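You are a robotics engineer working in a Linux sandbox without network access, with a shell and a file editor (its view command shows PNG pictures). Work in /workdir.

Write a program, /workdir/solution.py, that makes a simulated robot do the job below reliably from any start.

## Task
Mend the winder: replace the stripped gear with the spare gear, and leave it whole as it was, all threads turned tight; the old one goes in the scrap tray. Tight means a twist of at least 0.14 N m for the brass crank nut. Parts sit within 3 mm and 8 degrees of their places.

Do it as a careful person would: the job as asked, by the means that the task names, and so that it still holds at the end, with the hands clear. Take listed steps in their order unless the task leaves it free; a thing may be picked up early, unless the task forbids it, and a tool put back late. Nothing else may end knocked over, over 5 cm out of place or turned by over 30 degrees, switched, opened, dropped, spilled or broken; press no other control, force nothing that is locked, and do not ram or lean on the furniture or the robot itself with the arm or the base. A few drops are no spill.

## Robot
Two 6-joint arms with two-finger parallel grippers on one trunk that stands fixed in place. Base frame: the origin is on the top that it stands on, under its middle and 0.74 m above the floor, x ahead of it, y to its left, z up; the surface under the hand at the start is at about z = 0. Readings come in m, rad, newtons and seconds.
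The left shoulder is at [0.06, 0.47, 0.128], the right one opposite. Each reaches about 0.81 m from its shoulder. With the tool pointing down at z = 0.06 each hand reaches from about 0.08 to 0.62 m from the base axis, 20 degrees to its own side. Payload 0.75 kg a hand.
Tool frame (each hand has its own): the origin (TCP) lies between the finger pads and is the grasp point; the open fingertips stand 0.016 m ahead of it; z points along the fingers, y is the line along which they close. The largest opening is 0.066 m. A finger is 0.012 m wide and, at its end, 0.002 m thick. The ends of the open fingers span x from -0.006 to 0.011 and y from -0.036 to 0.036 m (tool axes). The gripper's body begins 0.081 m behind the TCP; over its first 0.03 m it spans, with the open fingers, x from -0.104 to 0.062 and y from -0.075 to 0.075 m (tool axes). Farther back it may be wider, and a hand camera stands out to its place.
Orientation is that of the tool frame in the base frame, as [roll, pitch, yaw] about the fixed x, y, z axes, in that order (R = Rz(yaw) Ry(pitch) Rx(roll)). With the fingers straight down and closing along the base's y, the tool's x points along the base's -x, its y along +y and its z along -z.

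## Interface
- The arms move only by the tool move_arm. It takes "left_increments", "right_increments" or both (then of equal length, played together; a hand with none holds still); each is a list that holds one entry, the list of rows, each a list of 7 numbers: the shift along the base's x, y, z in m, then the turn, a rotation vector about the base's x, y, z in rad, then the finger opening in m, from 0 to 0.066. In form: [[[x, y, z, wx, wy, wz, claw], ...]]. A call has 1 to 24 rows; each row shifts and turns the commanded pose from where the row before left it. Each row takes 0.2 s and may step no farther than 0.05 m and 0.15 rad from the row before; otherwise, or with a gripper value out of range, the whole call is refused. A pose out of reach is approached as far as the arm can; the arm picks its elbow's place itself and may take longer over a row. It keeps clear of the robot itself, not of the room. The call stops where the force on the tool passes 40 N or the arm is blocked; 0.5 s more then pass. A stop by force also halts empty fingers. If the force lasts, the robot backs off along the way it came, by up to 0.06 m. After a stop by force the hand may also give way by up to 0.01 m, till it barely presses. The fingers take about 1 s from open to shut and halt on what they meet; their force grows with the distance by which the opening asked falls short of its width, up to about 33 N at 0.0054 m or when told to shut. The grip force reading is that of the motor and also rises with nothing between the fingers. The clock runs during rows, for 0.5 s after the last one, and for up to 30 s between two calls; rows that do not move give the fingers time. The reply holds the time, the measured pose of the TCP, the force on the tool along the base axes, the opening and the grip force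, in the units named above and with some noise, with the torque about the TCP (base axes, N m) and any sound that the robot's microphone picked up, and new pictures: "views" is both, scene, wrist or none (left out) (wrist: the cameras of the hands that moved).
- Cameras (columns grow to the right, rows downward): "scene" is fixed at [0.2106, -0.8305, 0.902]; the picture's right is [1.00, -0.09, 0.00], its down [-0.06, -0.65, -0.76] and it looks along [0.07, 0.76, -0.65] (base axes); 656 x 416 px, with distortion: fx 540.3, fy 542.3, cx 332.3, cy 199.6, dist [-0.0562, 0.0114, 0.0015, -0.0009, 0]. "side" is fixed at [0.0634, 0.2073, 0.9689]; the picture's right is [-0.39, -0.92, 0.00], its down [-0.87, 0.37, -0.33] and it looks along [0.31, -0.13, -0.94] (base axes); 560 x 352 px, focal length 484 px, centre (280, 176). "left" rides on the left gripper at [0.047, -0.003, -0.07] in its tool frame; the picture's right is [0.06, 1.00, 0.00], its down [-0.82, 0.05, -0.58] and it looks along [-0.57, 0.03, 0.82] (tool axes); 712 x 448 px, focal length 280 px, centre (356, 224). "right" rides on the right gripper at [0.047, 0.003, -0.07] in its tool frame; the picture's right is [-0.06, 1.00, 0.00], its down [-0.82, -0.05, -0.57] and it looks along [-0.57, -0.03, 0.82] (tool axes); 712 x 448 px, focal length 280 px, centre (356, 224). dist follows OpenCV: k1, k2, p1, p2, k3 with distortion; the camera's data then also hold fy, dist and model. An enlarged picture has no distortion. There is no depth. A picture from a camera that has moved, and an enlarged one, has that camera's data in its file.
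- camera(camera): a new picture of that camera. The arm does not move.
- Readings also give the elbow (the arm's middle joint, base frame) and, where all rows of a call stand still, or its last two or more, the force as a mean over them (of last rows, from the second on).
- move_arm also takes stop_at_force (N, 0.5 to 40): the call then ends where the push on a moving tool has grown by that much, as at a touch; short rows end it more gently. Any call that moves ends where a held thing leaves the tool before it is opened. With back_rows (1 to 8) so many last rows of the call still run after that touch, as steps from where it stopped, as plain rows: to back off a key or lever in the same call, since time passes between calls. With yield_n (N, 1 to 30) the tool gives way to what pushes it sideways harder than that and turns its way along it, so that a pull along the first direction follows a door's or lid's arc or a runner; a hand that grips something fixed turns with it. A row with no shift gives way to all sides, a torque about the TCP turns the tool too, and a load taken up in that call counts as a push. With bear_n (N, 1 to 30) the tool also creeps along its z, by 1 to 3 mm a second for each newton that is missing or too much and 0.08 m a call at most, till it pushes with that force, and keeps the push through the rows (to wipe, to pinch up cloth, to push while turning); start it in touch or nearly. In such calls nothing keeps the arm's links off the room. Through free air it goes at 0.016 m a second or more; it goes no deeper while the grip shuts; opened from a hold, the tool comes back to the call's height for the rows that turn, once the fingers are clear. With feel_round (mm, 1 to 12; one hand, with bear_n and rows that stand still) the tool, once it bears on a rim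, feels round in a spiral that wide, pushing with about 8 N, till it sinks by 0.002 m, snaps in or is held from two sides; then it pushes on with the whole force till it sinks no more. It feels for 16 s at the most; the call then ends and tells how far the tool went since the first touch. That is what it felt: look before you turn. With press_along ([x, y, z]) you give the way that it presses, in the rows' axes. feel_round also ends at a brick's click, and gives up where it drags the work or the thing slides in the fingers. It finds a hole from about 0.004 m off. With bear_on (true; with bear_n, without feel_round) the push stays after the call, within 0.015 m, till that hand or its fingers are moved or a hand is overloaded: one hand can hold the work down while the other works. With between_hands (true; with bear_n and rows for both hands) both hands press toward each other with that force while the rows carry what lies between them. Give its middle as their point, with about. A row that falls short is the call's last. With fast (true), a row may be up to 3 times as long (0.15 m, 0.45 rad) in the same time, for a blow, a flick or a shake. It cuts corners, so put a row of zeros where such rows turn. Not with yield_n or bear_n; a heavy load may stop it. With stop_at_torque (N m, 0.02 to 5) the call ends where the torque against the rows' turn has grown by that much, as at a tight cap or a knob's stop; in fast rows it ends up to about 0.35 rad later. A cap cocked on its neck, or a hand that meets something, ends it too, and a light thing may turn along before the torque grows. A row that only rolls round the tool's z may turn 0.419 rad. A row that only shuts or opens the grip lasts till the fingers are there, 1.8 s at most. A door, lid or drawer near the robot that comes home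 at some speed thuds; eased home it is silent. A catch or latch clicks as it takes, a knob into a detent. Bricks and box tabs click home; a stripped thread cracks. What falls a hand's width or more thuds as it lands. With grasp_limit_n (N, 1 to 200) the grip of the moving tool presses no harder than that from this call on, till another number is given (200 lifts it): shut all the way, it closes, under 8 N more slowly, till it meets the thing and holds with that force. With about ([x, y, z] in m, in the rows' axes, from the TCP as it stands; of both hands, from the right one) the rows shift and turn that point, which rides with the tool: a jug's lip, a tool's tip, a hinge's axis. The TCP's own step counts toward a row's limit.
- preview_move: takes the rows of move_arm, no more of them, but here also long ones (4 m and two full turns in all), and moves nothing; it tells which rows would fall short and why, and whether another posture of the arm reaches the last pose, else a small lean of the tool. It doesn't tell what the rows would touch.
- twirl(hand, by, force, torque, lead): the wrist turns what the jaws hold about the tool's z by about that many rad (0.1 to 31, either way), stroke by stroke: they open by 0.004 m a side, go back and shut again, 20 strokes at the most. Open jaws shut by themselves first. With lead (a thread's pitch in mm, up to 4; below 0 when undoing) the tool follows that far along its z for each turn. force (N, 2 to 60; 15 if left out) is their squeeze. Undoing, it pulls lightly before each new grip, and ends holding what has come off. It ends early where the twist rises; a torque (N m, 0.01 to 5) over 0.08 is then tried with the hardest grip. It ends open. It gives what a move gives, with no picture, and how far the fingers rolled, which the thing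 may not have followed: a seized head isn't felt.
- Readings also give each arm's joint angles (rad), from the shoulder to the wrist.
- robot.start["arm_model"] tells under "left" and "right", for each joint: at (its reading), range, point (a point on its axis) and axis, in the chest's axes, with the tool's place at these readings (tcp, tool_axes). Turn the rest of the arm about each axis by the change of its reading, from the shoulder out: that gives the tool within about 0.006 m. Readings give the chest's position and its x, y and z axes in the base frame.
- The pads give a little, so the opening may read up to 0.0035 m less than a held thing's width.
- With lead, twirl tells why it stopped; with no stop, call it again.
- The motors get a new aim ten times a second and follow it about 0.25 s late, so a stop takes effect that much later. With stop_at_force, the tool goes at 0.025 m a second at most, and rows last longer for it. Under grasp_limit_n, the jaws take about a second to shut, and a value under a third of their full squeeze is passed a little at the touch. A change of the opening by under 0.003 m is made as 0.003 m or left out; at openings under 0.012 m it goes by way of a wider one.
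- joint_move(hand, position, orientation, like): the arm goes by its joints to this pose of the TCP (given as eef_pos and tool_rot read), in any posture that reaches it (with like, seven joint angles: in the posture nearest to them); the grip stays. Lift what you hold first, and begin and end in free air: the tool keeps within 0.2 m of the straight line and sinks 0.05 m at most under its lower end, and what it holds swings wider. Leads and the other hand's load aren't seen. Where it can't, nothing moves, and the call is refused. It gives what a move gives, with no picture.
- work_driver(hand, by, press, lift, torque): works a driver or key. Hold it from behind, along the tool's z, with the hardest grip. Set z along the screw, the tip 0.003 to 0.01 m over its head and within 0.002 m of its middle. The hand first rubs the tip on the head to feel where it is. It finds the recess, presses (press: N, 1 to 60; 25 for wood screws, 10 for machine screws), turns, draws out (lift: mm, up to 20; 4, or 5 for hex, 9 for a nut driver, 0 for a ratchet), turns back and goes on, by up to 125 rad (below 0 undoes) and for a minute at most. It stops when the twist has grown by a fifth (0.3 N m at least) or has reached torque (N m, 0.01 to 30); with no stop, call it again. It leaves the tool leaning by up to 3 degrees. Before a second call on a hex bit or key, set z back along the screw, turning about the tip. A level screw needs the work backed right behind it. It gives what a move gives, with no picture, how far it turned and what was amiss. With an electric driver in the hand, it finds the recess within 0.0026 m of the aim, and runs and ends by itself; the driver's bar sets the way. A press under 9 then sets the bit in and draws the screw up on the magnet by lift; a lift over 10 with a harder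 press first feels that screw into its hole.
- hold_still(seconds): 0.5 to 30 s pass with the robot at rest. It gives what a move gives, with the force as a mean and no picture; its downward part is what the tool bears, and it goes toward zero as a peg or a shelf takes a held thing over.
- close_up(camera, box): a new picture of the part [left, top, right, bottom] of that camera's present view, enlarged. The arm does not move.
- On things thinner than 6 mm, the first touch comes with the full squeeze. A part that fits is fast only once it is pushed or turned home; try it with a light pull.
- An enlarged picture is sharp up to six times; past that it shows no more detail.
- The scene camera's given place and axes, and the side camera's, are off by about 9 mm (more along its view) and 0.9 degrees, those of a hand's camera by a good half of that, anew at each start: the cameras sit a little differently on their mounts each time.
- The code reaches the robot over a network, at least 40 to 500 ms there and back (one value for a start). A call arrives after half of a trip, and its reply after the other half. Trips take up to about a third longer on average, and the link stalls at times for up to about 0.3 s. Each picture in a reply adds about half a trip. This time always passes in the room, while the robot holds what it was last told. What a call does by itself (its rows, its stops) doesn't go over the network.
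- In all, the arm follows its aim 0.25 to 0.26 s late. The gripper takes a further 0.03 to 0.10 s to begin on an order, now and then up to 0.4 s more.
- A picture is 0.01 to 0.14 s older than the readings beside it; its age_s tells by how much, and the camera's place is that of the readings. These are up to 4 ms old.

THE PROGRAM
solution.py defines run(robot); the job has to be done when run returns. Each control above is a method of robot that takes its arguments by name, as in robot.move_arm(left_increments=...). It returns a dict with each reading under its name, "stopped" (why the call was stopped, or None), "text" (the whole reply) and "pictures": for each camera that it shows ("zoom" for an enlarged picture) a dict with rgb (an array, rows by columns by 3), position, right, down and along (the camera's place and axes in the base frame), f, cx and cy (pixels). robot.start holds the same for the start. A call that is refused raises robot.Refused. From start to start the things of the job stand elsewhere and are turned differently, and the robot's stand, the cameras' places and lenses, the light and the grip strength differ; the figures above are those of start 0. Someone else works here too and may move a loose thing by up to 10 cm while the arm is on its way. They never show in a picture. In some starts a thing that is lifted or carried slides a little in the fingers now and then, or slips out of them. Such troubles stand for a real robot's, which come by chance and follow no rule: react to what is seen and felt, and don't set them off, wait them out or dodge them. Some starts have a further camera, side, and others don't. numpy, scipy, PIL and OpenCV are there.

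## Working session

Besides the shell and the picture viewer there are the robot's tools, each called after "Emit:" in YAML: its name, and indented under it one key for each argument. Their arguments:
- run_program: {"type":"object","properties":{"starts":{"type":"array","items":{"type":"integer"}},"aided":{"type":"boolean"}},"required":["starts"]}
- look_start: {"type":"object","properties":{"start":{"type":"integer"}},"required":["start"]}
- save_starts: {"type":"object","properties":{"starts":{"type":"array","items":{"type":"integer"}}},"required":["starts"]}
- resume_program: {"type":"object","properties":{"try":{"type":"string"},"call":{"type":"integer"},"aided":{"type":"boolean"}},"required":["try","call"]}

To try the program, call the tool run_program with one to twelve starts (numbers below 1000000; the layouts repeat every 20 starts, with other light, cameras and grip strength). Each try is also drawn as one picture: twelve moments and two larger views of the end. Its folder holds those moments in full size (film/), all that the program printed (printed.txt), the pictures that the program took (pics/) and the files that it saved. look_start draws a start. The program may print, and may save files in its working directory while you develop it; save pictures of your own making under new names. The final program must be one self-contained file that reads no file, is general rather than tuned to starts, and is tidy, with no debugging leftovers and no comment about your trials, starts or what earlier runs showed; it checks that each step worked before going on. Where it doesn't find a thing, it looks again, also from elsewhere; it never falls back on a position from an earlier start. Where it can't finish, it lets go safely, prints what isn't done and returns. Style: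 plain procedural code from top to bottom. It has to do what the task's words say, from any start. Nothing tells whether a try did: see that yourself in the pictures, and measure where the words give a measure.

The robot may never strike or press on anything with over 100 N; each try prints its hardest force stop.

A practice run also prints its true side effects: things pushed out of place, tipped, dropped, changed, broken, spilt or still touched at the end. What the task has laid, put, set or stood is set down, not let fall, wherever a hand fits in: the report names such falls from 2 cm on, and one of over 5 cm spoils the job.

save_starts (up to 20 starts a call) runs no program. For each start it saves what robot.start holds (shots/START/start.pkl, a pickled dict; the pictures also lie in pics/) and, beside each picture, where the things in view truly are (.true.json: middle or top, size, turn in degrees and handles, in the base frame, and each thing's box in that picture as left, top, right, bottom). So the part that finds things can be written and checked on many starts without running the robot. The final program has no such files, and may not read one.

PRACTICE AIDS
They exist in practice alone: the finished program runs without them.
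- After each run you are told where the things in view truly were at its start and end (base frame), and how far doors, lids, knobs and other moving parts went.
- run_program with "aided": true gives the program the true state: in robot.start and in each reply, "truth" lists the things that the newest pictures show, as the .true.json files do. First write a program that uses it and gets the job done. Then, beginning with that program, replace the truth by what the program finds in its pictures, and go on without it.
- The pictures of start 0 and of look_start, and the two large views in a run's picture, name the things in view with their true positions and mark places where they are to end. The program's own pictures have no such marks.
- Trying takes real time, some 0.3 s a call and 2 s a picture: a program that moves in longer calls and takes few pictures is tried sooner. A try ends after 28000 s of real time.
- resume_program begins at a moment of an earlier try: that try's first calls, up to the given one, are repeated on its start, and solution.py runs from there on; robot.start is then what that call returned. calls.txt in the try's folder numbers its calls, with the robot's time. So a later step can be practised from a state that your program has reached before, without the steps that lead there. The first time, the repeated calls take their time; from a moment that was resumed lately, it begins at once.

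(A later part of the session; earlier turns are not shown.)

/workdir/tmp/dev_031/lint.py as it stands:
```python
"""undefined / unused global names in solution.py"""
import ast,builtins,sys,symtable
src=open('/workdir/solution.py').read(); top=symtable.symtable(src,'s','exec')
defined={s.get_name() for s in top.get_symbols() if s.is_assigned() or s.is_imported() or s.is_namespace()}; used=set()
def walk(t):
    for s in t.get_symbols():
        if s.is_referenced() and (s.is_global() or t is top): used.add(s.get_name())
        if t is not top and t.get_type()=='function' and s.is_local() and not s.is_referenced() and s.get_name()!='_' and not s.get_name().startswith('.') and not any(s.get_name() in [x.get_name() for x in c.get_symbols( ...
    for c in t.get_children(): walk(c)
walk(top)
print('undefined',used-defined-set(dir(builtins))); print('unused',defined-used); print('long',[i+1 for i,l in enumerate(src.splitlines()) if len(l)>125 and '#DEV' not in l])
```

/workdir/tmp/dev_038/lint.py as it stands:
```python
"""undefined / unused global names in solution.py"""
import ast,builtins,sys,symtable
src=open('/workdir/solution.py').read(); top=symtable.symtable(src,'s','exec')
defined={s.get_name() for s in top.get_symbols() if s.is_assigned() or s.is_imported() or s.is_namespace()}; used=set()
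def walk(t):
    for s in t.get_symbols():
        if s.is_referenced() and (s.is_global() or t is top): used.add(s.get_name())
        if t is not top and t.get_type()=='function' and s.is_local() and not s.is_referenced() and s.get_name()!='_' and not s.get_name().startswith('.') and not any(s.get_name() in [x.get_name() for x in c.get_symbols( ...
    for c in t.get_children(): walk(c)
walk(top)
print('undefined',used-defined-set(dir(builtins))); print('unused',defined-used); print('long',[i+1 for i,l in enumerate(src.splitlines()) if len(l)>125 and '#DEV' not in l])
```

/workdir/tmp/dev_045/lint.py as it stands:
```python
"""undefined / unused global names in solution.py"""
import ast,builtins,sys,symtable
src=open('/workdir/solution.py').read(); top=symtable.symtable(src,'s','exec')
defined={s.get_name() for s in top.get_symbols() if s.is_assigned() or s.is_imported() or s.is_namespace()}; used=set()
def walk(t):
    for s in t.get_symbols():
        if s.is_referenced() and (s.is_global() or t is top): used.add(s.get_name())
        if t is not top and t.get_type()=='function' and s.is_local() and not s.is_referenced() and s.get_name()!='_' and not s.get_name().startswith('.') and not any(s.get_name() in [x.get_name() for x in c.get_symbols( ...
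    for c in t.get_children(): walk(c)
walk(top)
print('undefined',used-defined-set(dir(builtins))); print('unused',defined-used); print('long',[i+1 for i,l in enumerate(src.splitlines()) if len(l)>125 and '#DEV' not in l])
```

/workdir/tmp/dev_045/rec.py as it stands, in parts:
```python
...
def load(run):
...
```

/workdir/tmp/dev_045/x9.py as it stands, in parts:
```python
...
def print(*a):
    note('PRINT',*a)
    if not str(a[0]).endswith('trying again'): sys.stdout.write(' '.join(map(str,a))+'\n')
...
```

```bash
cd /workdir/dev; python3 build.py final; python3 lint.py | grep -v "unused local"; awk 'length>120' ../solution.py | wc -l; grep -nE "DEV|note\(|open\(|pickle|truth" ../solution.py; cp ../solution.py ../tmp/final_047.py; diff ../tmp/final_046.py ../solution.py; sed -n 1,16p ../solution.py
```

```text
1888 lines
undefined set()
unused {'run'}
long []
0
1525,1527c1525,1527
<     swings = (0, -0.25, 0.25, -0.5, 0.5, -0.8, 0.8)
<     slides = [(0, 0)] if unmoved > SURE else itertools.product((0, 0.004, 0.008), swings)
<     poses = [grip @ slipped(arm, slid, swung) for slid, swung in slides]
---
>     slides, swings = np.arange(0, 0.025 if item is shop.cone else 0.009, 0.004), (0, -0.25, 0.25, -0.5, 0.5, -0.8, 0.8)
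>     slips = [(0, 0)] if unmoved > SURE else itertools.product(slides, swings)
>     poses = [grip @ slipped(arm, slid, swung) for slid, swung in slips]
"""Mend the winder: take off its nut, crank, cone and cover, swap the stripped gear for the spare, and rebuild it.

The hand cameras find their true pose from the grid on the mat. Each part is a model of blocks and drums, which is
fitted to their pictures before the part is taken, while it is held and after it has been put on the winder. A step
that goes wrong is done anew, after a search for whatever has moved or dropped.
"""
import itertools
from types import SimpleNamespace as Record

import cv2
import numpy as np
from scipy.ndimage import gaussian_filter, map_coordinates
from scipy.spatial.transform import Rotation


class Failed(Exception):
```

Emit:
run_program:
  starts: [89,90,91,92,93,94,95,96,97,98,99,100]

```text
start 89: the program ran to its end; ended at 1052 s after 457 calls; force stops 7, the hardest at 43 N; side effects: none; picture: runs/047_start89/film.png
truly, at the start (base frame, m): wool winder base middle [0.372, 0.129, 0.05], turned -78.0 degrees; large black gear middle [0.383, 0.08, 0.042], turned -78.0 degrees; spare gear middle [0.231, -0.1, 0.013], turned -128.0 degrees; red gear cover middle [0.375, 0.115, 0.033], turned -78.0 degrees; white winding cone middle [0.363, 0.172, 0.097], turned -78.0 degrees; red crank middle [0.386, 0.065, 0.071], turned -78.0 degrees; brass crank nut middle [0.383, 0.08, 0.076], turned -78.0 degrees; winder scrap top [0.423, -0.117, 0.004], turned -87.0 degrees; scrap tray middle [0.423, -0.117, 0.013], turned -87.0 degrees; yellow spares tray middle [0.231, -0.1, 0.007], turned -128.0 degrees; blue tray middle [0.312, 0.408, 0.007], turned -97.0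 degrees; wool winder leaflet middle [0.595, 0.141, 0.133], turned -88.0 degrees; red point tile middle [0.01, 0.31, 0.012], turned 131.0 degrees; yellow corner tile middle [0.01, 0.11, 0.012], turned -91.0 degrees; yellow t-shirt middle [0.3, -0.429, 0.04], its own corners (two of the hem, then the upper outer ends) [[0.287, -0.46, 0.012], [0.297, -0.402, 0.007], [0.271, -0.344, 0.006], [0.354, -0.48, 0.006]], the middle of its top edge [0.304, -0.387, 0.051], 17% lying open; cream sewing basket middle [0.402, -0.422, 0.028], turned -90.0 degrees
truly, at the end (base frame, m): wool winder base middle [0.356, 0.106, 0.05], turned -63.0 degrees; large black gear middle [0.379, 0.062, 0.042], turned -73.0 degrees; spare gear middle [0.231, -0.1, 0.013], turned -128.0 degrees; red gear cover middle [0.363, 0.093, 0.033], turned -63.0 degrees; white winding cone middle [0.336, 0.145, 0.097], turned -63.0 degrees; red crank middle [0.384, 0.047, 0.071], turned -73.0 degrees; brass crank nut middle [0.332, 0.448, 0.012], turned 178.0 degrees; winder scrap top [0.423, -0.117, 0.004], turned -87.0 degrees; yellow t-shirt middle [0.3, -0.429, 0.04], its own corners (two of the hem, then the upper outer ends) [[0.287, -0.46, 0.012], [0.297, -0.402, 0.007], [0.271, -0.344, 0.006], [0.354, -0.48, 0.006]], the middle of its top edge [0.304, -0.387, 0.051], 17% lying open; blue tray middle [0.32, 0.4, 0.007], turned -98.0 degrees; cream sewing basket middle [0.402, -0.422, 0.028], turned -90.0 degrees; pink t-shirt middle [0.503, -0.425, 0.037], its own corners (two of the hem, then the upper outer ends) [[0.459, -0.425, 0.006], [0.504, -0.438, 0.006], [0.554, -0.502, 0.006], [0.496, -0.322, 0.009]], the middle of its top edge [0.553, -0.396, 0.007], 20% lying open; red point tile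 middle [0.01, 0.31, 0.012], turned 131.0 degrees; yellow spares tray middle [0.231, -0.1, 0.007], turned -128.0 degrees
the left arm was stopped: stopped in row 4 (left hand): the held thing left the tool; the commanded pose is now the measured one; trying again
the left arm was stopped: stopped in row 7 (left hand): the force on the tool passed its limit at 40 N (the readings are from after the stop); the commanded pose is now the measured one; trying again
the nut is not where it was; trying again
the left arm was stopped: stopped in row 4 (left hand): the force on the tool passed its limit at 40 N (the readings are from after the stop); the commanded pose is now the measured one; trying again
something is in the way of the left hand; trying again
the left arm was stopped: stopped in row 6 (left hand): the held thing left the tool; the commanded pose is now the measured one; trying again
the left arm was stopped: stopped in row 7 (left hand): the force on the tool passed its limit at 40 N (the readings are from after the stop); the commanded pose is now the measured one; trying again
the left arm was stopped: stopped in row 8 (left hand): the force on the tool passed its limit at 40 N (the readings are from after the stop); the commanded pose is now the measured one; trying again
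the nut is not where it was; trying again
the nut lay askew in the fingers; trying again
the left arm was stopped: stopped in row 4 (left hand): the force on the tool passed its limit at 40 N (the readings are from after the stop); the commanded pose is now the measured one; trying again
the left arm was stopped: stopped in row 3 (left hand): the force on the tool passed its limit at 43 N (the readings are from after the stop); the commanded pose is now the measured one; trying again
the left arm was stopped: stopped in row 5 (left hand): the force on the tool passed its limit at 40 N (the readings are from after the stop); the commanded pose is now the measured one; trying again
Stopping, because it has gone wrong too often. Not done: take the nut off, take the crank off, take the cone off, take the cover off, put the stripped gear in the scrap tray, fit the spare gear, fit the cover, fit the cone, fit the crank, fit the nut, tighten the nut.

start 90: the program ran to its end; ended at 934 s after 573 calls; force stops 0; side effects: none; picture: runs/047_start90/film.png
truly, at the start (base frame, m): wool winder base middle [0.235, -0.062, 0.05], turned -126.0 degrees; spare gear middle [0.245, -0.266, 0.013], turned -81.0 degrees; red gear cover middle [0.227, -0.073, 0.033], turned -126.0 degrees; white winding cone middle [0.261, -0.027, 0.097], turned -126.0 degrees; red crank middle [0.197, -0.115, 0.071], turned -126.0 degrees; brass crank nut middle [0.206, -0.102, 0.076], turned -126.0 degrees; winder scrap top [0.438, -0.337, 0.004], turned -80.0 degrees; scrap tray middle [0.438, -0.337, 0.013], turned -80.0 degrees; yellow spares tray middle [0.245, -0.266, 0.007], turned -81.0 degrees; blue tray middle [0.312, 0.256, 0.007], turned -110.0 degrees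; yellow t-shirt middle [0.301, -0.629, 0.04], its own corners (two of the hem, then the upper outer ends) [[0.287, -0.66, 0.012], [0.297, -0.602, 0.007], [0.271, -0.544, 0.006], [0.354, -0.68, 0.006]], the middle of its top edge [0.304, -0.587, 0.051], 17% lying open; cream sewing basket middle [0.402, -0.622, 0.028], turned -90.0 degrees; pink t-shirt middle [0.503, -0.625, 0.037], its own corners (two of the hem, then the upper outer ends) [[0.459, -0.625, 0.006], [0.504, -0.638, 0.006], [0.554, -0.702, 0.006], [0.496, -0.522, 0.009]], the middle of its top edge [0.553, -0.596, 0.007], 20% lying open
truly, at the end (base frame, m): wool winder base middle [0.233, -0.062, 0.05], turned -128.0 degrees; large black gear middle [0.202, -0.102, 0.042], turned -129.0 degrees; spare gear middle [0.237, -0.056, 0.024], turned -58.0 degrees; red gear cover middle [0.223, -0.073, 0.033], turned -127.0 degrees; white winding cone middle [0.26, -0.027, 0.097], turned -127.0 degrees; red crank middle [0.192, -0.114, 0.071], turned -129.0 degrees; brass crank nut middle [0.202, -0.102, 0.076], turned -10.0 degrees; stripped gear middle [0.44, -0.335, 0.012], turned -140.0 degrees; yellow t-shirt middle [0.301, -0.629, 0.04], its own corners (two of the hem, then the upper outer ends) [[0.287, -0.66, 0.012], [0.297, -0.602, 0.007], [0.271, -0.544, 0.006], [0.354, -0.68, 0.006]], the middle of its top edge [0.304, -0.587, 0.051], 17% lying open; yellow spares tray middle [0.245, -0.266, 0.007], turned -81.0 degrees; blue tray middle [0.312, 0.256, 0.007], turned -110.0 degrees; scrap tray middle [0.438, -0.336, 0.013], turned -80.0 degrees; cream sewing basket middle [0.402, -0.622, 0.028], turned -90.0 degrees; pink t-shirt middle [0.503, -0.625, 0.037], its own corners (two of the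 hem, then the upper outer ends) [[0.459, -0.625, 0.006], [0.504, -0.638, 0.006], [0.554, -0.702, 0.006], [0.496, -0.522, 0.009]], the middle of its top edge [0.553, -0.596, 0.007], 20% lying open
the crank has swung in the fingers; trying again
the crank lay askew in the fingers; trying again
The nut has withstood a twist of 0.28 N m.
The winder is mended, and the stripped gear is in the scrap tray.

start 91: the program ran to its end; ended at 1121 s after 608 calls; force stops 0; side effects: none; picture: runs/047_start91/film.png
truly, at the start (base frame, m): wool winder base middle [0.343, 0.083, 0.05], turned -93.0 degrees; large black gear middle [0.341, 0.033, 0.042], turned -93.0 degrees; spare gear middle [0.241, -0.125, 0.013], turned -107.0 degrees; red gear cover middle [0.343, 0.069, 0.033], turned -93.0 degrees; white winding cone middle [0.346, 0.126, 0.097], turned -93.0 degrees; red crank middle [0.34, 0.017, 0.071], turned -93.0 degrees; brass crank nut middle [0.341, 0.033, 0.076], turned -93.0 degrees; winder scrap top [0.429, -0.127, 0.004], turned -87.0 degrees; scrap tray middle [0.429, -0.127, 0.013], turned -87.0 degrees; yellow spares tray middle [0.241, -0.125, 0.007], turned -107.0 degrees; blue tray middle [0.317, 0.423, 0.007], turned -98.0 degrees; wool winder leaflet middle [0.609, 0.147, 0.133], turned -88.0 degrees; yellow t-shirt middle [0.3, -0.43, 0.04], its own corners (two of the hem, then the upper outer ends) [[0.287, -0.46, 0.012], [0.296, -0.402, 0.007], [0.271, -0.344, 0.006], [0.354, -0.48, 0.006]], the middle of its top edge [0.304, -0.387, 0.051], 17% lying open; cream sewing basket middle [0.402, -0.422, 0.028], turned -90.0 degrees; pink t-shirt middle [0.503, -0.425, 0.037], its own corners (two of the hem,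 then the upper outer ends) [[0.459, -0.426, 0.006], [0.504, -0.439, 0.006], [0.553, -0.503, 0.006], [0.495, -0.322, 0.009]], the middle of its top edge [0.553, -0.396, 0.007], 20% lying open; red point tile middle [0.01, 0.31, 0.012], turned 131.0 degrees
truly, at the end (base frame, m): wool winder base middle [0.342, 0.082, 0.05], turned -94.0 degrees; large black gear middle [0.339, 0.032, 0.042], turned -92.0 degrees; spare gear middle [0.342, 0.09, 0.024], turned 160.0 degrees; red gear cover middle [0.341, 0.069, 0.033], turned -94.0 degrees; white winding cone middle [0.344, 0.127, 0.097], turned -94.0 degrees; red crank middle [0.339, 0.017, 0.071], turned -92.0 degrees; brass crank nut middle [0.339, 0.033, 0.076], turned 141.0 degrees; stripped gear middle [0.429, -0.126, 0.012], turned 5.0 degrees; winder scrap top [0.429, -0.127, 0.004], turned -87.0 degrees; yellow t-shirt middle [0.3, -0.43, 0.04], its own corners (two of the hem, then the upper outer ends) [[0.287, -0.46, 0.012], [0.296, -0.402, 0.007], [0.271, -0.344, 0.006], [0.354, -0.48, 0.006]], the middle of its top edge [0.304, -0.387, 0.051], 17% lying open; blue tray middle [0.317, 0.423, 0.007], turned -98.0 degrees; cream sewing basket middle [0.402, -0.422, 0.028], turned -90.0 degrees; pink t-shirt middle [0.503, -0.425, 0.037], its own corners (two of the hem, then the upper outer ends) [[0.459, -0.426, 0.006], [0.504, -0.439, 0.006], [0.553, -0.503, 0.006], [0.495, -0.322, 0.009]], the middle of its top edge [0.553, -0.396, 0.007], 20% lying open; red point tile middle [0.01, 0.31, 0.012], turned 131.0 degrees; yellow spares tray middle [0.241, -0.125, 0.007], turned -107.0 degrees
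The nut has withstood a twist of 0.27 N m.
The winder is mended, and the stripped gear is in the scrap tray.

start 92: the program ran to its end; ended at 1061 s after 620 calls; force stops 0; side effects: none; picture: runs/047_start92/film.png
truly, at the start (base frame, m): wool winder base middle [0.321, 0.104, 0.05], turned -96.0 degrees; large black gear middle [0.315, 0.054, 0.042], turned -96.0 degrees; spare gear middle [0.262, -0.132, 0.013], turned -98.0 degrees; red gear cover middle [0.319, 0.09, 0.033], turned -96.0 degrees; white winding cone middle [0.325, 0.147, 0.097], turned -96.0 degrees; red crank middle [0.313, 0.038, 0.071], turned -96.0 degrees; brass crank nut middle [0.315, 0.054, 0.076], turned -96.0 degrees; winder scrap top [0.405, -0.121, 0.004], turned -83.0 degrees; scrap tray middle [0.405, -0.121, 0.013], turned -83.0 degrees; yellow spares tray middle [0.262, -0.132, 0.007], turned -98.0 degrees; wool winder leaflet middle [0.61, 0.126, 0.133], turned -90.0 degrees; blue tray middle [0.329, 0.442, 0.007], turned -81.0 degrees; yellow t-shirt middle [0.3, -0.43, 0.04], its own corners (two of the hem, then the upper outer ends) [[0.287, -0.46, 0.012], [0.296, -0.402, 0.007], [0.271, -0.344, 0.006], [0.354, -0.48, 0.006]], the middle of its top edge [0.304, -0.387, 0.051], 17% lying open; red point tile middle [0.01, 0.31, 0.012], turned 131.0 degrees; cream sewing basket middle [0.402, -0.422, 0.028], turned -90.0 degrees; pink t-shirt middle [0.503, -0.425, 0.037], its own corners (two of the hem, then the upper outer ends) [[0.459, -0.426, 0.006], [0.504, -0.439, 0.006], [0.553, -0.503, 0.006], [0.495, -0.322, 0.009]], the middle of its top edge [0.553, -0.396, 0.007], 20% lying open
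truly, at the end (base frame, m): wool winder base middle [0.318, 0.105, 0.05], turned -98.0 degrees; large black gear middle [0.311, 0.055, 0.042], turned -98.0 degrees; spare gear middle [0.319, 0.112, 0.024], turned -135.0 degrees; red gear cover middle [0.316, 0.091, 0.033], turned -98.0 degrees; white winding cone middle [0.324, 0.148, 0.097], turned -98.0 degrees; red crank middle [0.309, 0.039, 0.071], turned -98.0 degrees; brass crank nut middle [0.311, 0.055, 0.076], turned 37.0 degrees; stripped gear middle [0.407, -0.122, 0.012], turned -52.0 degrees; winder scrap top [0.405, -0.121, 0.004], turned -83.0 degrees; yellow t-shirt middle [0.3, -0.43, 0.04], its own corners (two of the hem, then the upper outer ends) [[0.287, -0.46, 0.012], [0.296, -0.402, 0.007], [0.271, -0.344, 0.006], [0.354, -0.48, 0.006]], the middle of its top edge [0.304, -0.387, 0.051], 17% lying open; blue tray middle [0.329, 0.442, 0.007], turned -81.0 degrees; cream sewing basket middle [0.402, -0.422, 0.028], turned -90.0 degrees; pink t-shirt middle [0.503, -0.425, 0.037], its own corners (two of the hem, then the upper outer ends) [[0.459, -0.426, 0.006], [0.504, -0.439, 0.006], [0.553, -0.503, 0.006], [0.495, -0.322, 0.009]], the middle of its top edge [0.553, -0.396, 0.007], 20% lying open; red point tile middle [0.01, 0.31, 0.012], turned 131.0 degrees; yellow spares tray middle [0.262, -0.132, 0.007], turned -98.0 degrees; scrap tray middle [0.405, -0.121, 0.013], turned -83.0 degrees
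the stripped gear is not where it was; trying again
The nut has withstood a twist of 0.31 N m.
The winder is mended, and the stripped gear is in the scrap tray.

start 93: the program ran to its end; ended at 1181 s after 617 calls; force stops 0; side effects: none; picture: runs/047_start93/film.png
truly, at the start (base frame, m): wool winder base middle [0.223, 0.1, 0.05], turned -78.0 degrees; large black gear middle [0.233, 0.051, 0.042], turned -78.0 degrees; spindle pinion middle [0.214, 0.143, 0.041], turned -78.0 degrees; spare gear middle [0.212, -0.111, 0.013], turned -64.0 degrees; red gear cover middle [0.226, 0.087, 0.033], turned -78.0 degrees; white winding cone middle [0.214, 0.143, 0.097], turned -78.0 degrees; red crank middle [0.236, 0.036, 0.071], turned -78.0 degrees; brass crank nut middle [0.233, 0.051, 0.076], turned -78.0 degrees; winder scrap top [0.426, -0.132, 0.004], turned -78.0 degrees; yellow spares tray middle [0.212, -0.111, 0.007], turned -64.0 degrees; scrap tray middle [0.426, -0.132, 0.013], turned -78.0 degrees; blue tray middle [0.339, 0.419, 0.007], turned -85.0 degrees; wool winder leaflet middle [0.61, 0.13, 0.133], turned -90.0 degrees; yellow corner tile middle [0.01, 0.11, 0.012], turned -91.0 degrees; red point tile middle [0.01, 0.31, 0.012], turned 131.0 degrees; yellow t-shirt middle [0.3, -0.429, 0.04], its own corners (two of the hem, then the upper outer ends) [[0.287, -0.46, 0.012], [0.297, -0.402, 0.007], [0.271, -0.344, 0.006], [0.354, -0.48, 0.006]], the middle of its top edge [0.304, -0.387, 0.051], 17% lying open
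truly, at the end (base frame, m): wool winder base middle [0.222, 0.1, 0.05], turned -78.0 degrees; large black gear middle [0.233, 0.052, 0.042], turned -79.0 degrees; spindle pinion middle [0.214, 0.143, 0.041], turned -79.0 degrees; spare gear middle [0.221, 0.108, 0.024], turned -172.0 degrees; red gear cover middle [0.225, 0.087, 0.033], turned -78.0 degrees; white winding cone middle [0.214, 0.144, 0.097], turned -79.0 degrees; red crank middle [0.236, 0.036, 0.071], turned -79.0 degrees; brass crank nut middle [0.232, 0.051, 0.076], turned 95.0 degrees; stripped gear middle [0.427, -0.131, 0.012], turned 43.0 degrees; winder scrap top [0.426, -0.132, 0.004], turned -78.0 degrees; yellow t-shirt middle [0.3, -0.429, 0.04], its own corners (two of the hem, then the upper outer ends) [[0.287, -0.46, 0.012], [0.297, -0.402, 0.007], [0.271, -0.344, 0.006], [0.354, -0.48, 0.006]], the middle of its top edge [0.304, -0.387, 0.051], 17% lying open; blue tray middle [0.339, 0.419, 0.007], turned -85.0 degrees; cream sewing basket middle [0.402, -0.422, 0.028], turned -90.0 degrees; pink t-shirt middle [0.503, -0.425, 0.037], its own corners (two of the hem, then the upper outer ends) [[0.459, -0.425, 0.006], [0.504, -0.438, 0.006], [0.554, -0.502, 0.006], [0.496, -0.322, 0.009]], the middle of its top edge [0.553, -0.396, 0.007], 20% lying open; red point tile middle [0.01, 0.31, 0.012], turned 131.0 degrees; yellow spares tray middle [0.212, -0.111, 0.007], turned -64.0 degrees
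The nut has withstood a twist of 0.18 N m.
The winder is mended, and the stripped gear is in the scrap tray.

start 94: the program ran to its end; ended at 1318 s after 634 calls; force stops 0; side effects: none; picture: runs/047_start94/film.png
truly, at the start (base frame, m): wool winder base middle [0.24, 0.133, 0.05], turned -90.0 degrees; spare gear middle [0.208, -0.076, 0.013], turned -61.0 degrees; red gear cover middle [0.24, 0.119, 0.033], turned -90.0 degrees; white winding cone middle [0.24, 0.177, 0.097], turned -90.0 degrees; red crank middle [0.24, 0.067, 0.071], turned -90.0 degrees; brass crank nut middle [0.24, 0.083, 0.076], turned -90.0 degrees; winder scrap top [0.415, -0.106, 0.004], turned -105.0 degrees; scrap tray middle [0.415, -0.106, 0.013], turned -105.0 degrees; blue tray middle [0.314, 0.448, 0.007], turned -95.0 degrees; yellow spares tray middle [0.208, -0.076, 0.007], turned -61.0 degrees; wool winder leaflet middle [0.607, 0.155, 0.133], turned -90.0 degrees; red point tile middle [0.01, 0.31, 0.012], turned 131.0 degrees; yellow t-shirt middle [0.3, -0.43, 0.04], its own corners (two of the hem, then the upper outer ends) [[0.287, -0.46, 0.012], [0.296, -0.402, 0.007], [0.271, -0.344, 0.006], [0.354, -0.48, 0.006]], the middle of its top edge [0.304, -0.387, 0.051], 17% lying open; cream sewing basket middle [0.402, -0.422, 0.028], turned -90.0 degrees; pink t-shirt middle [0.503, -0.425, 0.037], its own corners (two of the hem, then the upper outer ends) [[0.459, -0.426, 0.006], [0.504, -0.439, 0.006], [0.553, -0.503, 0.006], [0.495, -0.322, 0.009]], the middle of its top edge [0.553, -0.396, 0.007], 20% lying open
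truly, at the end (base frame, m): wool winder base middle [0.24, 0.132, 0.05], turned -91.0 degrees; large black gear middle [0.24, 0.082, 0.042], turned -90.0 degrees; spare gear middle [0.24, 0.14, 0.024], turned -121.0 degrees; red gear cover middle [0.24, 0.118, 0.033], turned -91.0 degrees; white winding cone middle [0.24, 0.176, 0.097], turned -96.0 degrees; red crank middle [0.24, 0.067, 0.071], turned -90.0 degrees; brass crank nut middle [0.239, 0.082, 0.076], turned 84.0 degrees; stripped gear middle [0.417, -0.104, 0.012], turned -134.0 degrees; winder scrap top [0.415, -0.106, 0.004], turned -105.0 degrees; yellow t-shirt middle [0.3, -0.43, 0.04], its own corners (two of the hem, then the upper outer ends) [[0.287, -0.46, 0.012], [0.296, -0.402, 0.007], [0.271, -0.344, 0.006], [0.354, -0.48, 0.006]], the middle of its top edge [0.304, -0.387, 0.051], 17% lying open; blue tray middle [0.314, 0.448, 0.007], turned -95.0 degrees; cream sewing basket middle [0.402, -0.422, 0.028], turned -90.0 degrees; pink t-shirt middle [0.503, -0.425, 0.037], its own corners (two of the hem, then the upper outer ends) [[0.459, -0.426, 0.006], [0.504, -0.439, 0.006], [0.553, -0.503, 0.006], [0.495, -0.322, 0.009]], the middle of its top edge [0.553, -0.396, 0.007], 20% lying open; red point tile middle [0.01, 0.31, 0.012], turned 131.0 degrees
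the left arm was stopped: stopped in row 11 (left hand): the held thing left the tool; the commanded pose is now the measured one; trying again
the crank lay askew in the fingers; trying again
The nut has withstood a twist of 0.27 N m.
The winder is mended, and the stripped gear is in the scrap tray.

start 95: the program ran to its end; ended at 796 s after 520 calls; force stops 0; side effects: none; picture: runs/047_start95/film.png
truly, at the start (base frame, m): wool winder base middle [0.31, -0.099, 0.05], turned -137.0 degrees; large black gear middle [0.274, -0.133, 0.042], turned -137.0 degrees; spare gear middle [0.219, -0.315, 0.013], turned -92.0 degrees; red gear cover middle [0.3, -0.109, 0.033], turned -137.0 degrees; white winding cone middle [0.342, -0.069, 0.097], turned -137.0 degrees; red crank middle [0.262, -0.144, 0.071], turned -137.0 degrees; brass crank nut middle [0.274, -0.133, 0.076], turned -137.0 degrees; winder scrap top [0.443, -0.296, 0.004], turned -92.0 degrees; yellow spares tray middle [0.219, -0.315, 0.007], turned -92.0 degrees; scrap tray middle [0.443, -0.296, 0.013], turned -92.0 degrees; blue tray middle [0.312, 0.252, 0.007], turned -75.0 degrees; yellow t-shirt middle [0.301, -0.629, 0.04], its own corners (two of the hem, then the upper outer ends) [[0.287, -0.66, 0.012], [0.297, -0.602, 0.007], [0.271, -0.544, 0.006], [0.354, -0.68, 0.006]], the middle of its top edge [0.304, -0.587, 0.051], 17% lying open
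truly, at the end (base frame, m): wool winder base middle [0.307, -0.099, 0.05], turned -138.0 degrees; large black gear middle [0.27, -0.132, 0.042], turned -138.0 degrees; spare gear middle [0.312, -0.094, 0.024], turned -110.0 degrees; red gear cover middle [0.297, -0.108, 0.033], turned -138.0 degrees; white winding cone middle [0.34, -0.07, 0.097], turned -138.0 degrees; red crank middle [0.258, -0.142, 0.071], turned -139.0 degrees; brass crank nut middle [0.269, -0.132, 0.076], turned 44.0 degrees; stripped gear middle [0.444, -0.296, 0.012], turned -152.0 degrees; winder scrap top [0.443, -0.296, 0.004], turned -92.0 degrees; yellow t-shirt middle [0.301, -0.629, 0.04], its own corners (two of the hem, then the upper outer ends) [[0.287, -0.66, 0.012], [0.297, -0.602, 0.007], [0.271, -0.544, 0.006], [0.354, -0.68, 0.006]], the middle of its top edge [0.304, -0.587, 0.051], 17% lying open; yellow spares tray middle [0.219, -0.315, 0.007], turned -92.0 degrees; blue tray middle [0.312, 0.252, 0.007], turned -75.0 degrees; cream sewing basket middle [0.402, -0.622, 0.028], turned -90.0 degrees; scrap tray middle [0.443, -0.296, 0.013], turned -92.0 degrees; pink t-shirt middle [0.503, -0.625, 0.037], its own corners (two of the hem, then the upper outer ends) [[0.459, -0.625, 0.006], [0.504, -0.638, 0.006], [0.554, -0.702, 0.006], [0.496, -0.522, 0.009]], the middle of its top edge [0.553, -0.596, 0.007], 20% lying open
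The nut has withstood a twist of 0.29 N m.
The winder is mended, and the stripped gear is in the scrap tray.

start 96: the program ran to its end; ended at 1125 s after 603 calls; force stops 0; side effects: none; picture: runs/047_start96/film.png
truly, at the start (base frame, m): wool winder base middle [0.391, 0.13, 0.05], turned -126.0 degrees; large black gear middle [0.361, 0.089, 0.042], turned -126.0 degrees; spare gear middle [0.252, -0.135, 0.013], turned -99.0 degrees; red gear cover middle [0.382, 0.118, 0.033], turned -126.0 degrees; white winding cone middle [0.417, 0.165, 0.097], turned -126.0 degrees; red crank middle [0.352, 0.077, 0.071], turned -126.0 degrees; brass crank nut middle [0.361, 0.089, 0.076], turned -126.0 degrees; winder scrap top [0.417, -0.147, 0.004], turned -101.0 degrees; scrap tray middle [0.417, -0.147, 0.013], turned -101.0 degrees; yellow spares tray middle [0.252, -0.135, 0.007], turned -99.0 degrees; wool winder leaflet middle [0.61, 0.13, 0.133], turned -90.0 degrees; blue tray middle [0.315, 0.446, 0.007], turned -96.0 degrees; yellow corner tile middle [0.01, 0.11, 0.012], turned -91.0 degrees; red point tile middle [0.01, 0.31, 0.012], turned 131.0 degrees; yellow t-shirt middle [0.3, -0.429, 0.04], its own corners (two of the hem, then the upper outer ends) [[0.287, -0.46, 0.012], [0.297, -0.402, 0.007], [0.271, -0.344, 0.006], [0.354, -0.48, 0.006]], the middle of its top edge [0.304, -0.387, 0.051], 17% lying open; cream sewing basket middle [0.402, -0.422, 0.028], turned -90.0 degrees
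truly, at the end (base frame, m): wool winder base middle [0.384, 0.131, 0.05], turned -130.0 degrees; large black gear middle [0.353, 0.093, 0.042], turned -130.0 degrees; spare gear middle [0.389, 0.137, 0.024], turned -139.0 degrees; red gear cover middle [0.375, 0.12, 0.033], turned -130.0 degrees; white winding cone middle [0.412, 0.165, 0.097], turned -130.0 degrees; red crank middle [0.342, 0.081, 0.071], turned -130.0 degrees; brass crank nut middle [0.352, 0.093, 0.076], turned -145.0 degrees; stripped gear middle [0.419, -0.146, 0.012], turned -42.0 degrees; winder scrap top [0.417, -0.147, 0.004], turned -101.0 degrees; yellow t-shirt middle [0.3, -0.429, 0.04], its own corners (two of the hem, then the upper outer ends) [[0.287, -0.46, 0.012], [0.297, -0.402, 0.007], [0.271, -0.344, 0.006], [0.354, -0.48, 0.006]], the middle of its top edge [0.304, -0.387, 0.051], 17% lying open; blue tray middle [0.315, 0.446, 0.007], turned -96.0 degrees; cream sewing basket middle [0.402, -0.422, 0.028], turned -90.0 degrees; pink t-shirt middle [0.503, -0.425, 0.037], its own corners (two of the hem, then the upper outer ends) [[0.459, -0.425, 0.006], [0.504, -0.438, 0.006], [0.554, -0.502, 0.006], [0.496, -0.322, 0.009]], the middle of its top edge [0.553, -0.396, 0.007], 20% lying open; red point tile middle [0.01, 0.31, 0.012], turned 131.0 degrees; yellow spares tray middle [0.252, -0.135, 0.007], turned -99.0 degrees; scrap tray middle [0.417, -0.147, 0.013], turned -101.0 degrees
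the nut is not where it was; trying again
The nut has withstood a twist of 0.33 N m.
The winder is mended, and the stripped gear is in the scrap tray.

start 97: the program ran to its end; ended at 1120 s after 639 calls; force stops 0; side effects: none; picture: runs/047_start97/film.png
truly, at the start (base frame, m): wool winder base middle [0.221, 0.084, 0.05], turned -77.0 degrees; large black gear middle [0.232, 0.036, 0.042], turned -77.0 degrees; spare gear middle [0.211, -0.119, 0.013], turned -99.0 degrees; red gear cover middle [0.224, 0.071, 0.033], turned -77.0 degrees; white winding cone middle [0.211, 0.127, 0.097], turned -77.0 degrees; red crank middle [0.236, 0.02, 0.071], turned -77.0 degrees; brass crank nut middle [0.232, 0.036, 0.076], turned -77.0 degrees; winder scrap top [0.406, -0.129, 0.004], turned -95.0 degrees; yellow spares tray middle [0.211, -0.119, 0.007], turned -99.0 degrees; scrap tray middle [0.406, -0.129, 0.013], turned -95.0 degrees; blue tray middle [0.315, 0.405, 0.007], turned -105.0 degrees; wool winder leaflet middle [0.61, 0.13, 0.133], turned -90.0 degrees; yellow corner tile middle [0.01, 0.11, 0.012], turned -91.0 degrees; red point tile middle [0.01, 0.31, 0.012], turned 131.0 degrees; yellow t-shirt middle [0.3, -0.429, 0.04], its own corners (two of the hem, then the upper outer ends) [[0.287, -0.46, 0.012], [0.297, -0.402, 0.007], [0.271, -0.344, 0.006], [0.354, -0.48, 0.006]], the middle of its top edge [0.304, -0.387, 0.051], 17% lying open
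truly, at the end (base frame, m): wool winder base middle [0.221, 0.084, 0.05], turned -77.0 degrees; large black gear middle [0.232, 0.035, 0.042], turned -78.0 degrees; spare gear middle [0.219, 0.091, 0.024], turned 179.0 degrees; red gear cover middle [0.224, 0.071, 0.033], turned -77.0 degrees; white winding cone middle [0.211, 0.127, 0.097], turned -56.0 degrees; red crank middle [0.235, 0.02, 0.071], turned -78.0 degrees; brass crank nut middle [0.232, 0.036, 0.076], turned -13.0 degrees; stripped gear middle [0.407, -0.128, 0.012], turned 25.0 degrees; winder scrap top [0.406, -0.129, 0.004], turned -95.0 degrees; yellow t-shirt middle [0.3, -0.429, 0.04], its own corners (two of the hem, then the upper outer ends) [[0.287, -0.46, 0.012], [0.297, -0.402, 0.007], [0.271, -0.344, 0.006], [0.354, -0.48, 0.006]], the middle of its top edge [0.304, -0.387, 0.051], 17% lying open; blue tray middle [0.316, 0.405, 0.007], turned -105.0 degrees; cream sewing basket middle [0.402, -0.422, 0.028], turned -90.0 degrees; pink t-shirt middle [0.503, -0.425, 0.037], its own corners (two of the hem, then the upper outer ends) [[0.459, -0.425, 0.006], [0.504, -0.438, 0.006], [0.554, -0.502, 0.006], [0.496, -0.322, 0.009]], the middle of its top edge [0.553, -0.396, 0.007], 20% lying open; red point tile middle [0.01, 0.31, 0.012], turned 131.0 degrees; yellow spares tray middle [0.211, -0.119, 0.007], turned -99.0 degrees; scrap tray middle [0.406, -0.129, 0.013], turned -95.0 degrees
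the cone is not where it was; trying again
The nut has withstood a twist of 0.29 N m.
The winder is mended, and the stripped gear is in the scrap tray.

start 98: the program ran to its end; ended at 1041 s after 582 calls; force stops 0; side effects: none; picture: runs/047_start98/film.png
truly, at the start (base frame, m): wool winder base middle [0.305, 0.093, 0.05], turned -84.0 degrees; large black gear middle [0.31, 0.043, 0.042], turned -84.0 degrees; spare gear middle [0.266, -0.119, 0.013], turned -104.0 degrees; red gear cover middle [0.307, 0.079, 0.033], turned -84.0 degrees; white winding cone middle [0.301, 0.136, 0.097], turned -84.0 degrees; red crank middle [0.312, 0.027, 0.071], turned -84.0 degrees; brass crank nut middle [0.31, 0.043, 0.076], turned -84.0 degrees; winder scrap top [0.41, -0.106, 0.004], turned -84.0 degrees; scrap tray middle [0.41, -0.106, 0.013], turned -84.0 degrees; yellow spares tray middle [0.266, -0.119, 0.007], turned -104.0 degrees; wool winder leaflet middle [0.6, 0.084, 0.133], turned -92.0 degrees; blue tray middle [0.346, 0.457, 0.007], turned -91.0 degrees; yellow t-shirt middle [0.3, -0.429, 0.04], its own corners (two of the hem, then the upper outer ends) [[0.287, -0.46, 0.012], [0.297, -0.402, 0.007], [0.271, -0.344, 0.006], [0.354, -0.48, 0.006]], the middle of its top edge [0.304, -0.387, 0.051], 17% lying open; yellow corner tile middle [0.01, 0.11, 0.012], turned -91.0 degrees; cream sewing basket middle [0.402, -0.422, 0.028], turned -90.0 degrees; pink t-shirt middle [0.503, -0.425, 0.037], its own corners (two of the hem, then the upper outer ends) [[0.459, -0.425, 0.006], [0.504, -0.438, 0.006], [0.554, -0.502, 0.006], [0.496, -0.322, 0.009]], the middle of its top edge [0.553, -0.396, 0.007], 20% lying open
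truly, at the end (base frame, m): wool winder base middle [0.305, 0.092, 0.05], turned -84.0 degrees; large black gear middle [0.31, 0.042, 0.042], turned -86.0 degrees; spare gear middle [0.305, 0.099, 0.024], turned -158.0 degrees; red gear cover middle [0.307, 0.078, 0.033], turned -84.0 degrees; white winding cone middle [0.301, 0.136, 0.097], turned -84.0 degrees; red crank middle [0.312, 0.026, 0.071], turned -86.0 degrees; brass crank nut middle [0.31, 0.042, 0.076], turned -79.0 degrees; stripped gear middle [0.409, -0.106, 0.012], turned 7.0 degrees; winder scrap top [0.41, -0.106, 0.004], turned -84.0 degrees; yellow t-shirt middle [0.3, -0.429, 0.04], its own corners (two of the hem, then the upper outer ends) [[0.287, -0.46, 0.012], [0.297, -0.402, 0.007], [0.271, -0.344, 0.006], [0.354, -0.48, 0.006]], the middle of its top edge [0.304, -0.387, 0.051], 17% lying open; blue tray middle [0.346, 0.457, 0.007], turned -91.0 degrees; cream sewing basket middle [0.402, -0.422, 0.028], turned -90.0 degrees; pink t-shirt middle [0.503, -0.425, 0.037], its own corners (two of the hem, then the upper outer ends) [[0.459, -0.425, 0.006], [0.504, -0.438, 0.006], [0.554, -0.502, 0.006], [0.496, -0.322, 0.009]], the middle of its top edge [0.553, -0.396, 0.007], 20% lying open; yellow spares tray middle [0.266, -0.119, 0.007], turned -104.0 degrees
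The nut has withstood a twist of 0.27 N m.
The winder is mended, and the stripped gear is in the scrap tray.

start 99: the program ran to its end; ended at 1424 s after 623 calls; force stops 0; side effects: none; picture: runs/047_start99/film.png
truly, at the start (base frame, m): wool winder base middle [0.401, -0.114, 0.05], turned -68.0 degrees; large black gear middle [0.42, -0.161, 0.042], turned -68.0 degrees; spare gear middle [0.222, -0.282, 0.013], turned -102.0 degrees; red gear cover middle [0.406, -0.127, 0.033], turned -68.0 degrees; white winding cone middle [0.384, -0.074, 0.097], turned -68.0 degrees; red crank middle [0.426, -0.175, 0.071], turned -68.0 degrees; brass crank nut middle [0.42, -0.161, 0.076], turned -68.0 degrees; winder scrap top [0.414, -0.349, 0.004], turned -94.0 degrees; blue tray middle [0.309, 0.251, 0.007], turned -90.0 degrees; yellow spares tray middle [0.222, -0.282, 0.007], turned -102.0 degrees; wool winder leaflet middle [0.61, -0.07, 0.133], turned -90.0 degrees; red point tile middle [0.01, 0.11, 0.012], turned 131.0 degrees; scrap tray middle [0.414, -0.349, 0.013], turned -94.0 degrees; yellow corner tile middle [0.01, -0.09, 0.012], turned -91.0 degrees
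truly, at the end (base frame, m): wool winder base middle [0.397, -0.119, 0.05], turned -71.0 degrees; large black gear middle [0.414, -0.166, 0.042], turned -69.0 degrees; spindle pinion middle [0.383, -0.077, 0.041], turned -71.0 degrees; spare gear middle [0.395, -0.112, 0.024], turned -174.0 degrees; red gear cover middle [0.401, -0.132, 0.033], turned -71.0 degrees; white winding cone middle [0.383, -0.077, 0.097], turned -71.0 degrees; red crank middle [0.419, -0.18, 0.071], turned -69.0 degrees; brass crank nut middle [0.414, -0.166, 0.076], turned -93.0 degrees; stripped gear middle [0.416, -0.35, 0.012], turned 26.0 degrees; winder scrap top [0.415, -0.349, 0.004], turned -94.0 degrees; yellow t-shirt middle [0.301, -0.629, 0.04], its own corners (two of the hem, then the upper outer ends) [[0.287, -0.66, 0.012], [0.297, -0.602, 0.007], [0.271, -0.544, 0.006], [0.354, -0.68, 0.006]], the middle of its top edge [0.304, -0.587, 0.051], 17% lying open; yellow spares tray middle [0.222, -0.282, 0.007], turned -102.0 degrees; scrap tray middle [0.415, -0.349, 0.013], turned -94.0 degrees; blue tray middle [0.309, 0.251, 0.007], turned -90.0 degrees; cream sewing basket middle [0.402, -0.622, 0.028], turned -90.0 degrees; pink t-shirt middle [0.503, -0.625, 0.037], its own corners (two of the hem, then the upper outer ends) [[0.459, -0.625, 0.006], [0.504, -0.638, 0.006], [0.554, -0.702, 0.006], [0.496, -0.522, 0.009]], the middle of its top edge [0.553, -0.596, 0.007], 20% lying open
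the cover is not where it was; trying again
the right arm was stopped: stopped in row 6 (right hand): the held thing left the tool; the commanded pose is now the measured one; trying again
The nut has withstood a twist of 0.28 N m.
The winder is mended, and the stripped gear is in the scrap tray.

start 100: the program ran to its end; ended at 1709 s after 906 calls; force stops 0; side effects: none; picture: runs/047_start100/film.png
truly, at the start (base frame, m): wool winder base middle [0.356, 0.108, 0.05], turned -68.0 degrees; large black gear middle [0.375, 0.062, 0.042], turned -68.0 degrees; spare gear middle [0.253, -0.133, 0.013], turned -105.0 degrees; red gear cover middle [0.361, 0.095, 0.033], turned -68.0 degrees; white winding cone middle [0.339, 0.149, 0.097], turned -68.0 degrees; red crank middle [0.38, 0.047, 0.071], turned -68.0 degrees; brass crank nut middle [0.375, 0.062, 0.076], turned -68.0 degrees; winder scrap top [0.424, -0.112, 0.004], turned -92.0 degrees; scrap tray middle [0.424, -0.112, 0.013], turned -92.0 degrees; yellow spares tray middle [0.253, -0.133, 0.007], turned -105.0 degrees; wool winder leaflet middle [0.606, 0.211, 0.133], turned -91.0 degrees; blue tray middle [0.33, 0.438, 0.007], turned -94.0 degrees; yellow t-shirt middle [0.3, -0.429, 0.04], its own corners (two of the hem, then the upper outer ends) [[0.287, -0.46, 0.012], [0.297, -0.402, 0.007], [0.271, -0.344, 0.006], [0.354, -0.48, 0.006]], the middle of its top edge [0.304, -0.387, 0.051], 17% lying open; yellow corner tile middle [0.01, 0.11, 0.012], turned -91.0 degrees; cream sewing basket middle [0.402, -0.422, 0.028], turned -90.0 degrees; red point tile middle [0.01, 0.31, 0.012], turned 131.0 degrees
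truly, at the end (base frame, m): wool winder base middle [0.355, 0.108, 0.05], turned -68.0 degrees; large black gear middle [0.374, 0.062, 0.042], turned -70.0 degrees; spare gear middle [0.352, 0.115, 0.024], turned -83.0 degrees; red gear cover middle [0.361, 0.095, 0.033], turned -68.0 degrees; white winding cone middle [0.339, 0.148, 0.097], turned -69.0 degrees; red crank middle [0.38, 0.047, 0.071], turned -70.0 degrees; brass crank nut middle [0.374, 0.062, 0.076], turned 155.0 degrees; stripped gear middle [0.437, -0.131, 0.012], turned -113.0 degrees; winder scrap top [0.421, -0.11, 0.004], turned -90.0 degrees; yellow t-shirt middle [0.3, -0.429, 0.04], its own corners (two of the hem, then the upper outer ends) [[0.287, -0.46, 0.012], [0.297, -0.402, 0.007], [0.271, -0.344, 0.006], [0.354, -0.48, 0.006]], the middle of its top edge [0.304, -0.387, 0.051], 17% lying open; blue tray middle [0.33, 0.437, 0.007], turned -94.0 degrees; cream sewing basket middle [0.402, -0.422, 0.028], turned -90.0 degrees; pink t-shirt middle [0.503, -0.425, 0.037], its own corners (two of the hem, then the upper outer ends) [[0.459, -0.425, 0.006], [0.504, -0.438, 0.006], [0.554, -0.502, 0.006], [0.496, -0.322, 0.009]], the middle of its top edge [0.553, -0.396, 0.007], 20% lying open; red point tile middle [0.01, 0.31, 0.012], turned 131.0 degrees; yellow spares tray middle [0.253, -0.133, 0.007], turned -105.0 degrees
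truly, parts that move: pink mailer left front ear turns from 90 (shut) to 0 (open) degrees: -0 at the start, -0 to -0 on the way, -0 at the end; pink mailer right front ear turns from 90 (shut) to 0 (open) degrees: -0 at the start, -0 to -0 on the way, -0 at the end; pink mailer right inner wall turns from 90 (shut) to 0 (open) degrees: -0 at the start, -0 to -0 on the way, -0 at the end; pink mailer left inner wall turns from 90 (shut) to 0 (open) degrees: -0 at the start, -0 to -0 on the way, -0 at the end
the left arm was stopped: stopped in row 5 (left hand): the held thing left the tool; the commanded pose is now the measured one; trying again
the cover is not where it was; trying again
the nut is not where it was; trying again
the nut lay askew in the fingers; trying again
the nut lay askew in the fingers; trying again
the nut lay askew in the fingers; trying again
The nut has withstood a twist of 0.29 N m.
The winder is mended, and the stripped gear is in the scrap tray.
```

```bash
cd /workdir; python3 - <<'EOF'
import glob,json,numpy as np
out=[]
for f in sorted(glob.glob('/workdir/runs/047_start89/pics/*.json')):
    n=int(f.split('/')[-1][:3]); j=json.load(open(f))
    if n>140 and 'zoom' not in f: out.append(f"{n}{f.split('_')[-1][0]}:{np.round(np.array(j['position'])*1e3).astype(int).tolist()}".replace(' ',''))
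print(' '.join(out))
EOF
```

```text
144l:[410,126,165] 169l:[410,125,166] 182l:[409,126,166] 185l:[410,125,187] 191l:[442,188,282] 193l:[307,175,288] 195l:[276,48,288] 198l:[456,176,283] 201l:[344,144,289] 204l:[299,38,288] 209l:[346,116,150] 216l:[386,77,184] 222l:[456,176,282] 224l:[344,144,288] 226l:[298,37,290] 229l:[455,179,284] 232l:[349,138,286] 235l:[298,38,290] 240l:[259,412,342] 242l:[376,200,339] 244l:[273,135,338] 246l:[150,171,341] 248l:[167,316,339] 254r:[252,-417,339] 258r:[375,-198,338] 260r:[259,-135,336] 262r:[137,-172,336] 265r:[163,-316,338] 270l:[464,27,175] 281l:[379,74,178] 292l:[356,87,169] 298l:[366,82,130] 307l:[453,175,282] 309l:[343,139,285] 311l:[296,38,289] 313l:[453,172,286] 316l:[335,146,288] 319l:[290,35,290] 324l:[260,412,338] 327l:[377,197,341] 329l:[272,136,339] 331l:[152,173,341] 333l:[168,315,338] 338r:[252,-418,336] 342r:[375,-201,334] 344r:[262,-134,336] 347r:[137,-174,339] 349r:[158,-316,337] 354l:[382,71,180] 363l:[326,27,164] 370l:[300,93,118] 375l:[455,176,285] 377l:[335,148,288] 380l:[294,34,290] 382l:[456,179,288] 385l:[340,152,284] 389l:[300,38,291] 394l:[257,412,340] 396l:[378,199,340] 398l:[273,134,338] 400l:[153,171,341] 402l:[168,317,341] 407r:[252,-416,338] 411r:[372,-200,336] 413r:[261,-130,335] 416r:[136,-172,340] 419r:[161,-315,336] 424l:[492,74,162] 432l:[481,66,111] 440l:[333,501,138] 454l:[285,567,286] 456l:[255,457,288] 459l:[284,351,288] 461l:[285,564,283] 464l:[256,456,291] 467l:[283,349,288] 471l:[263,355,61] 483l:[361,344,63] 497l:[256,420,106] 505l:[226,512,82]
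```

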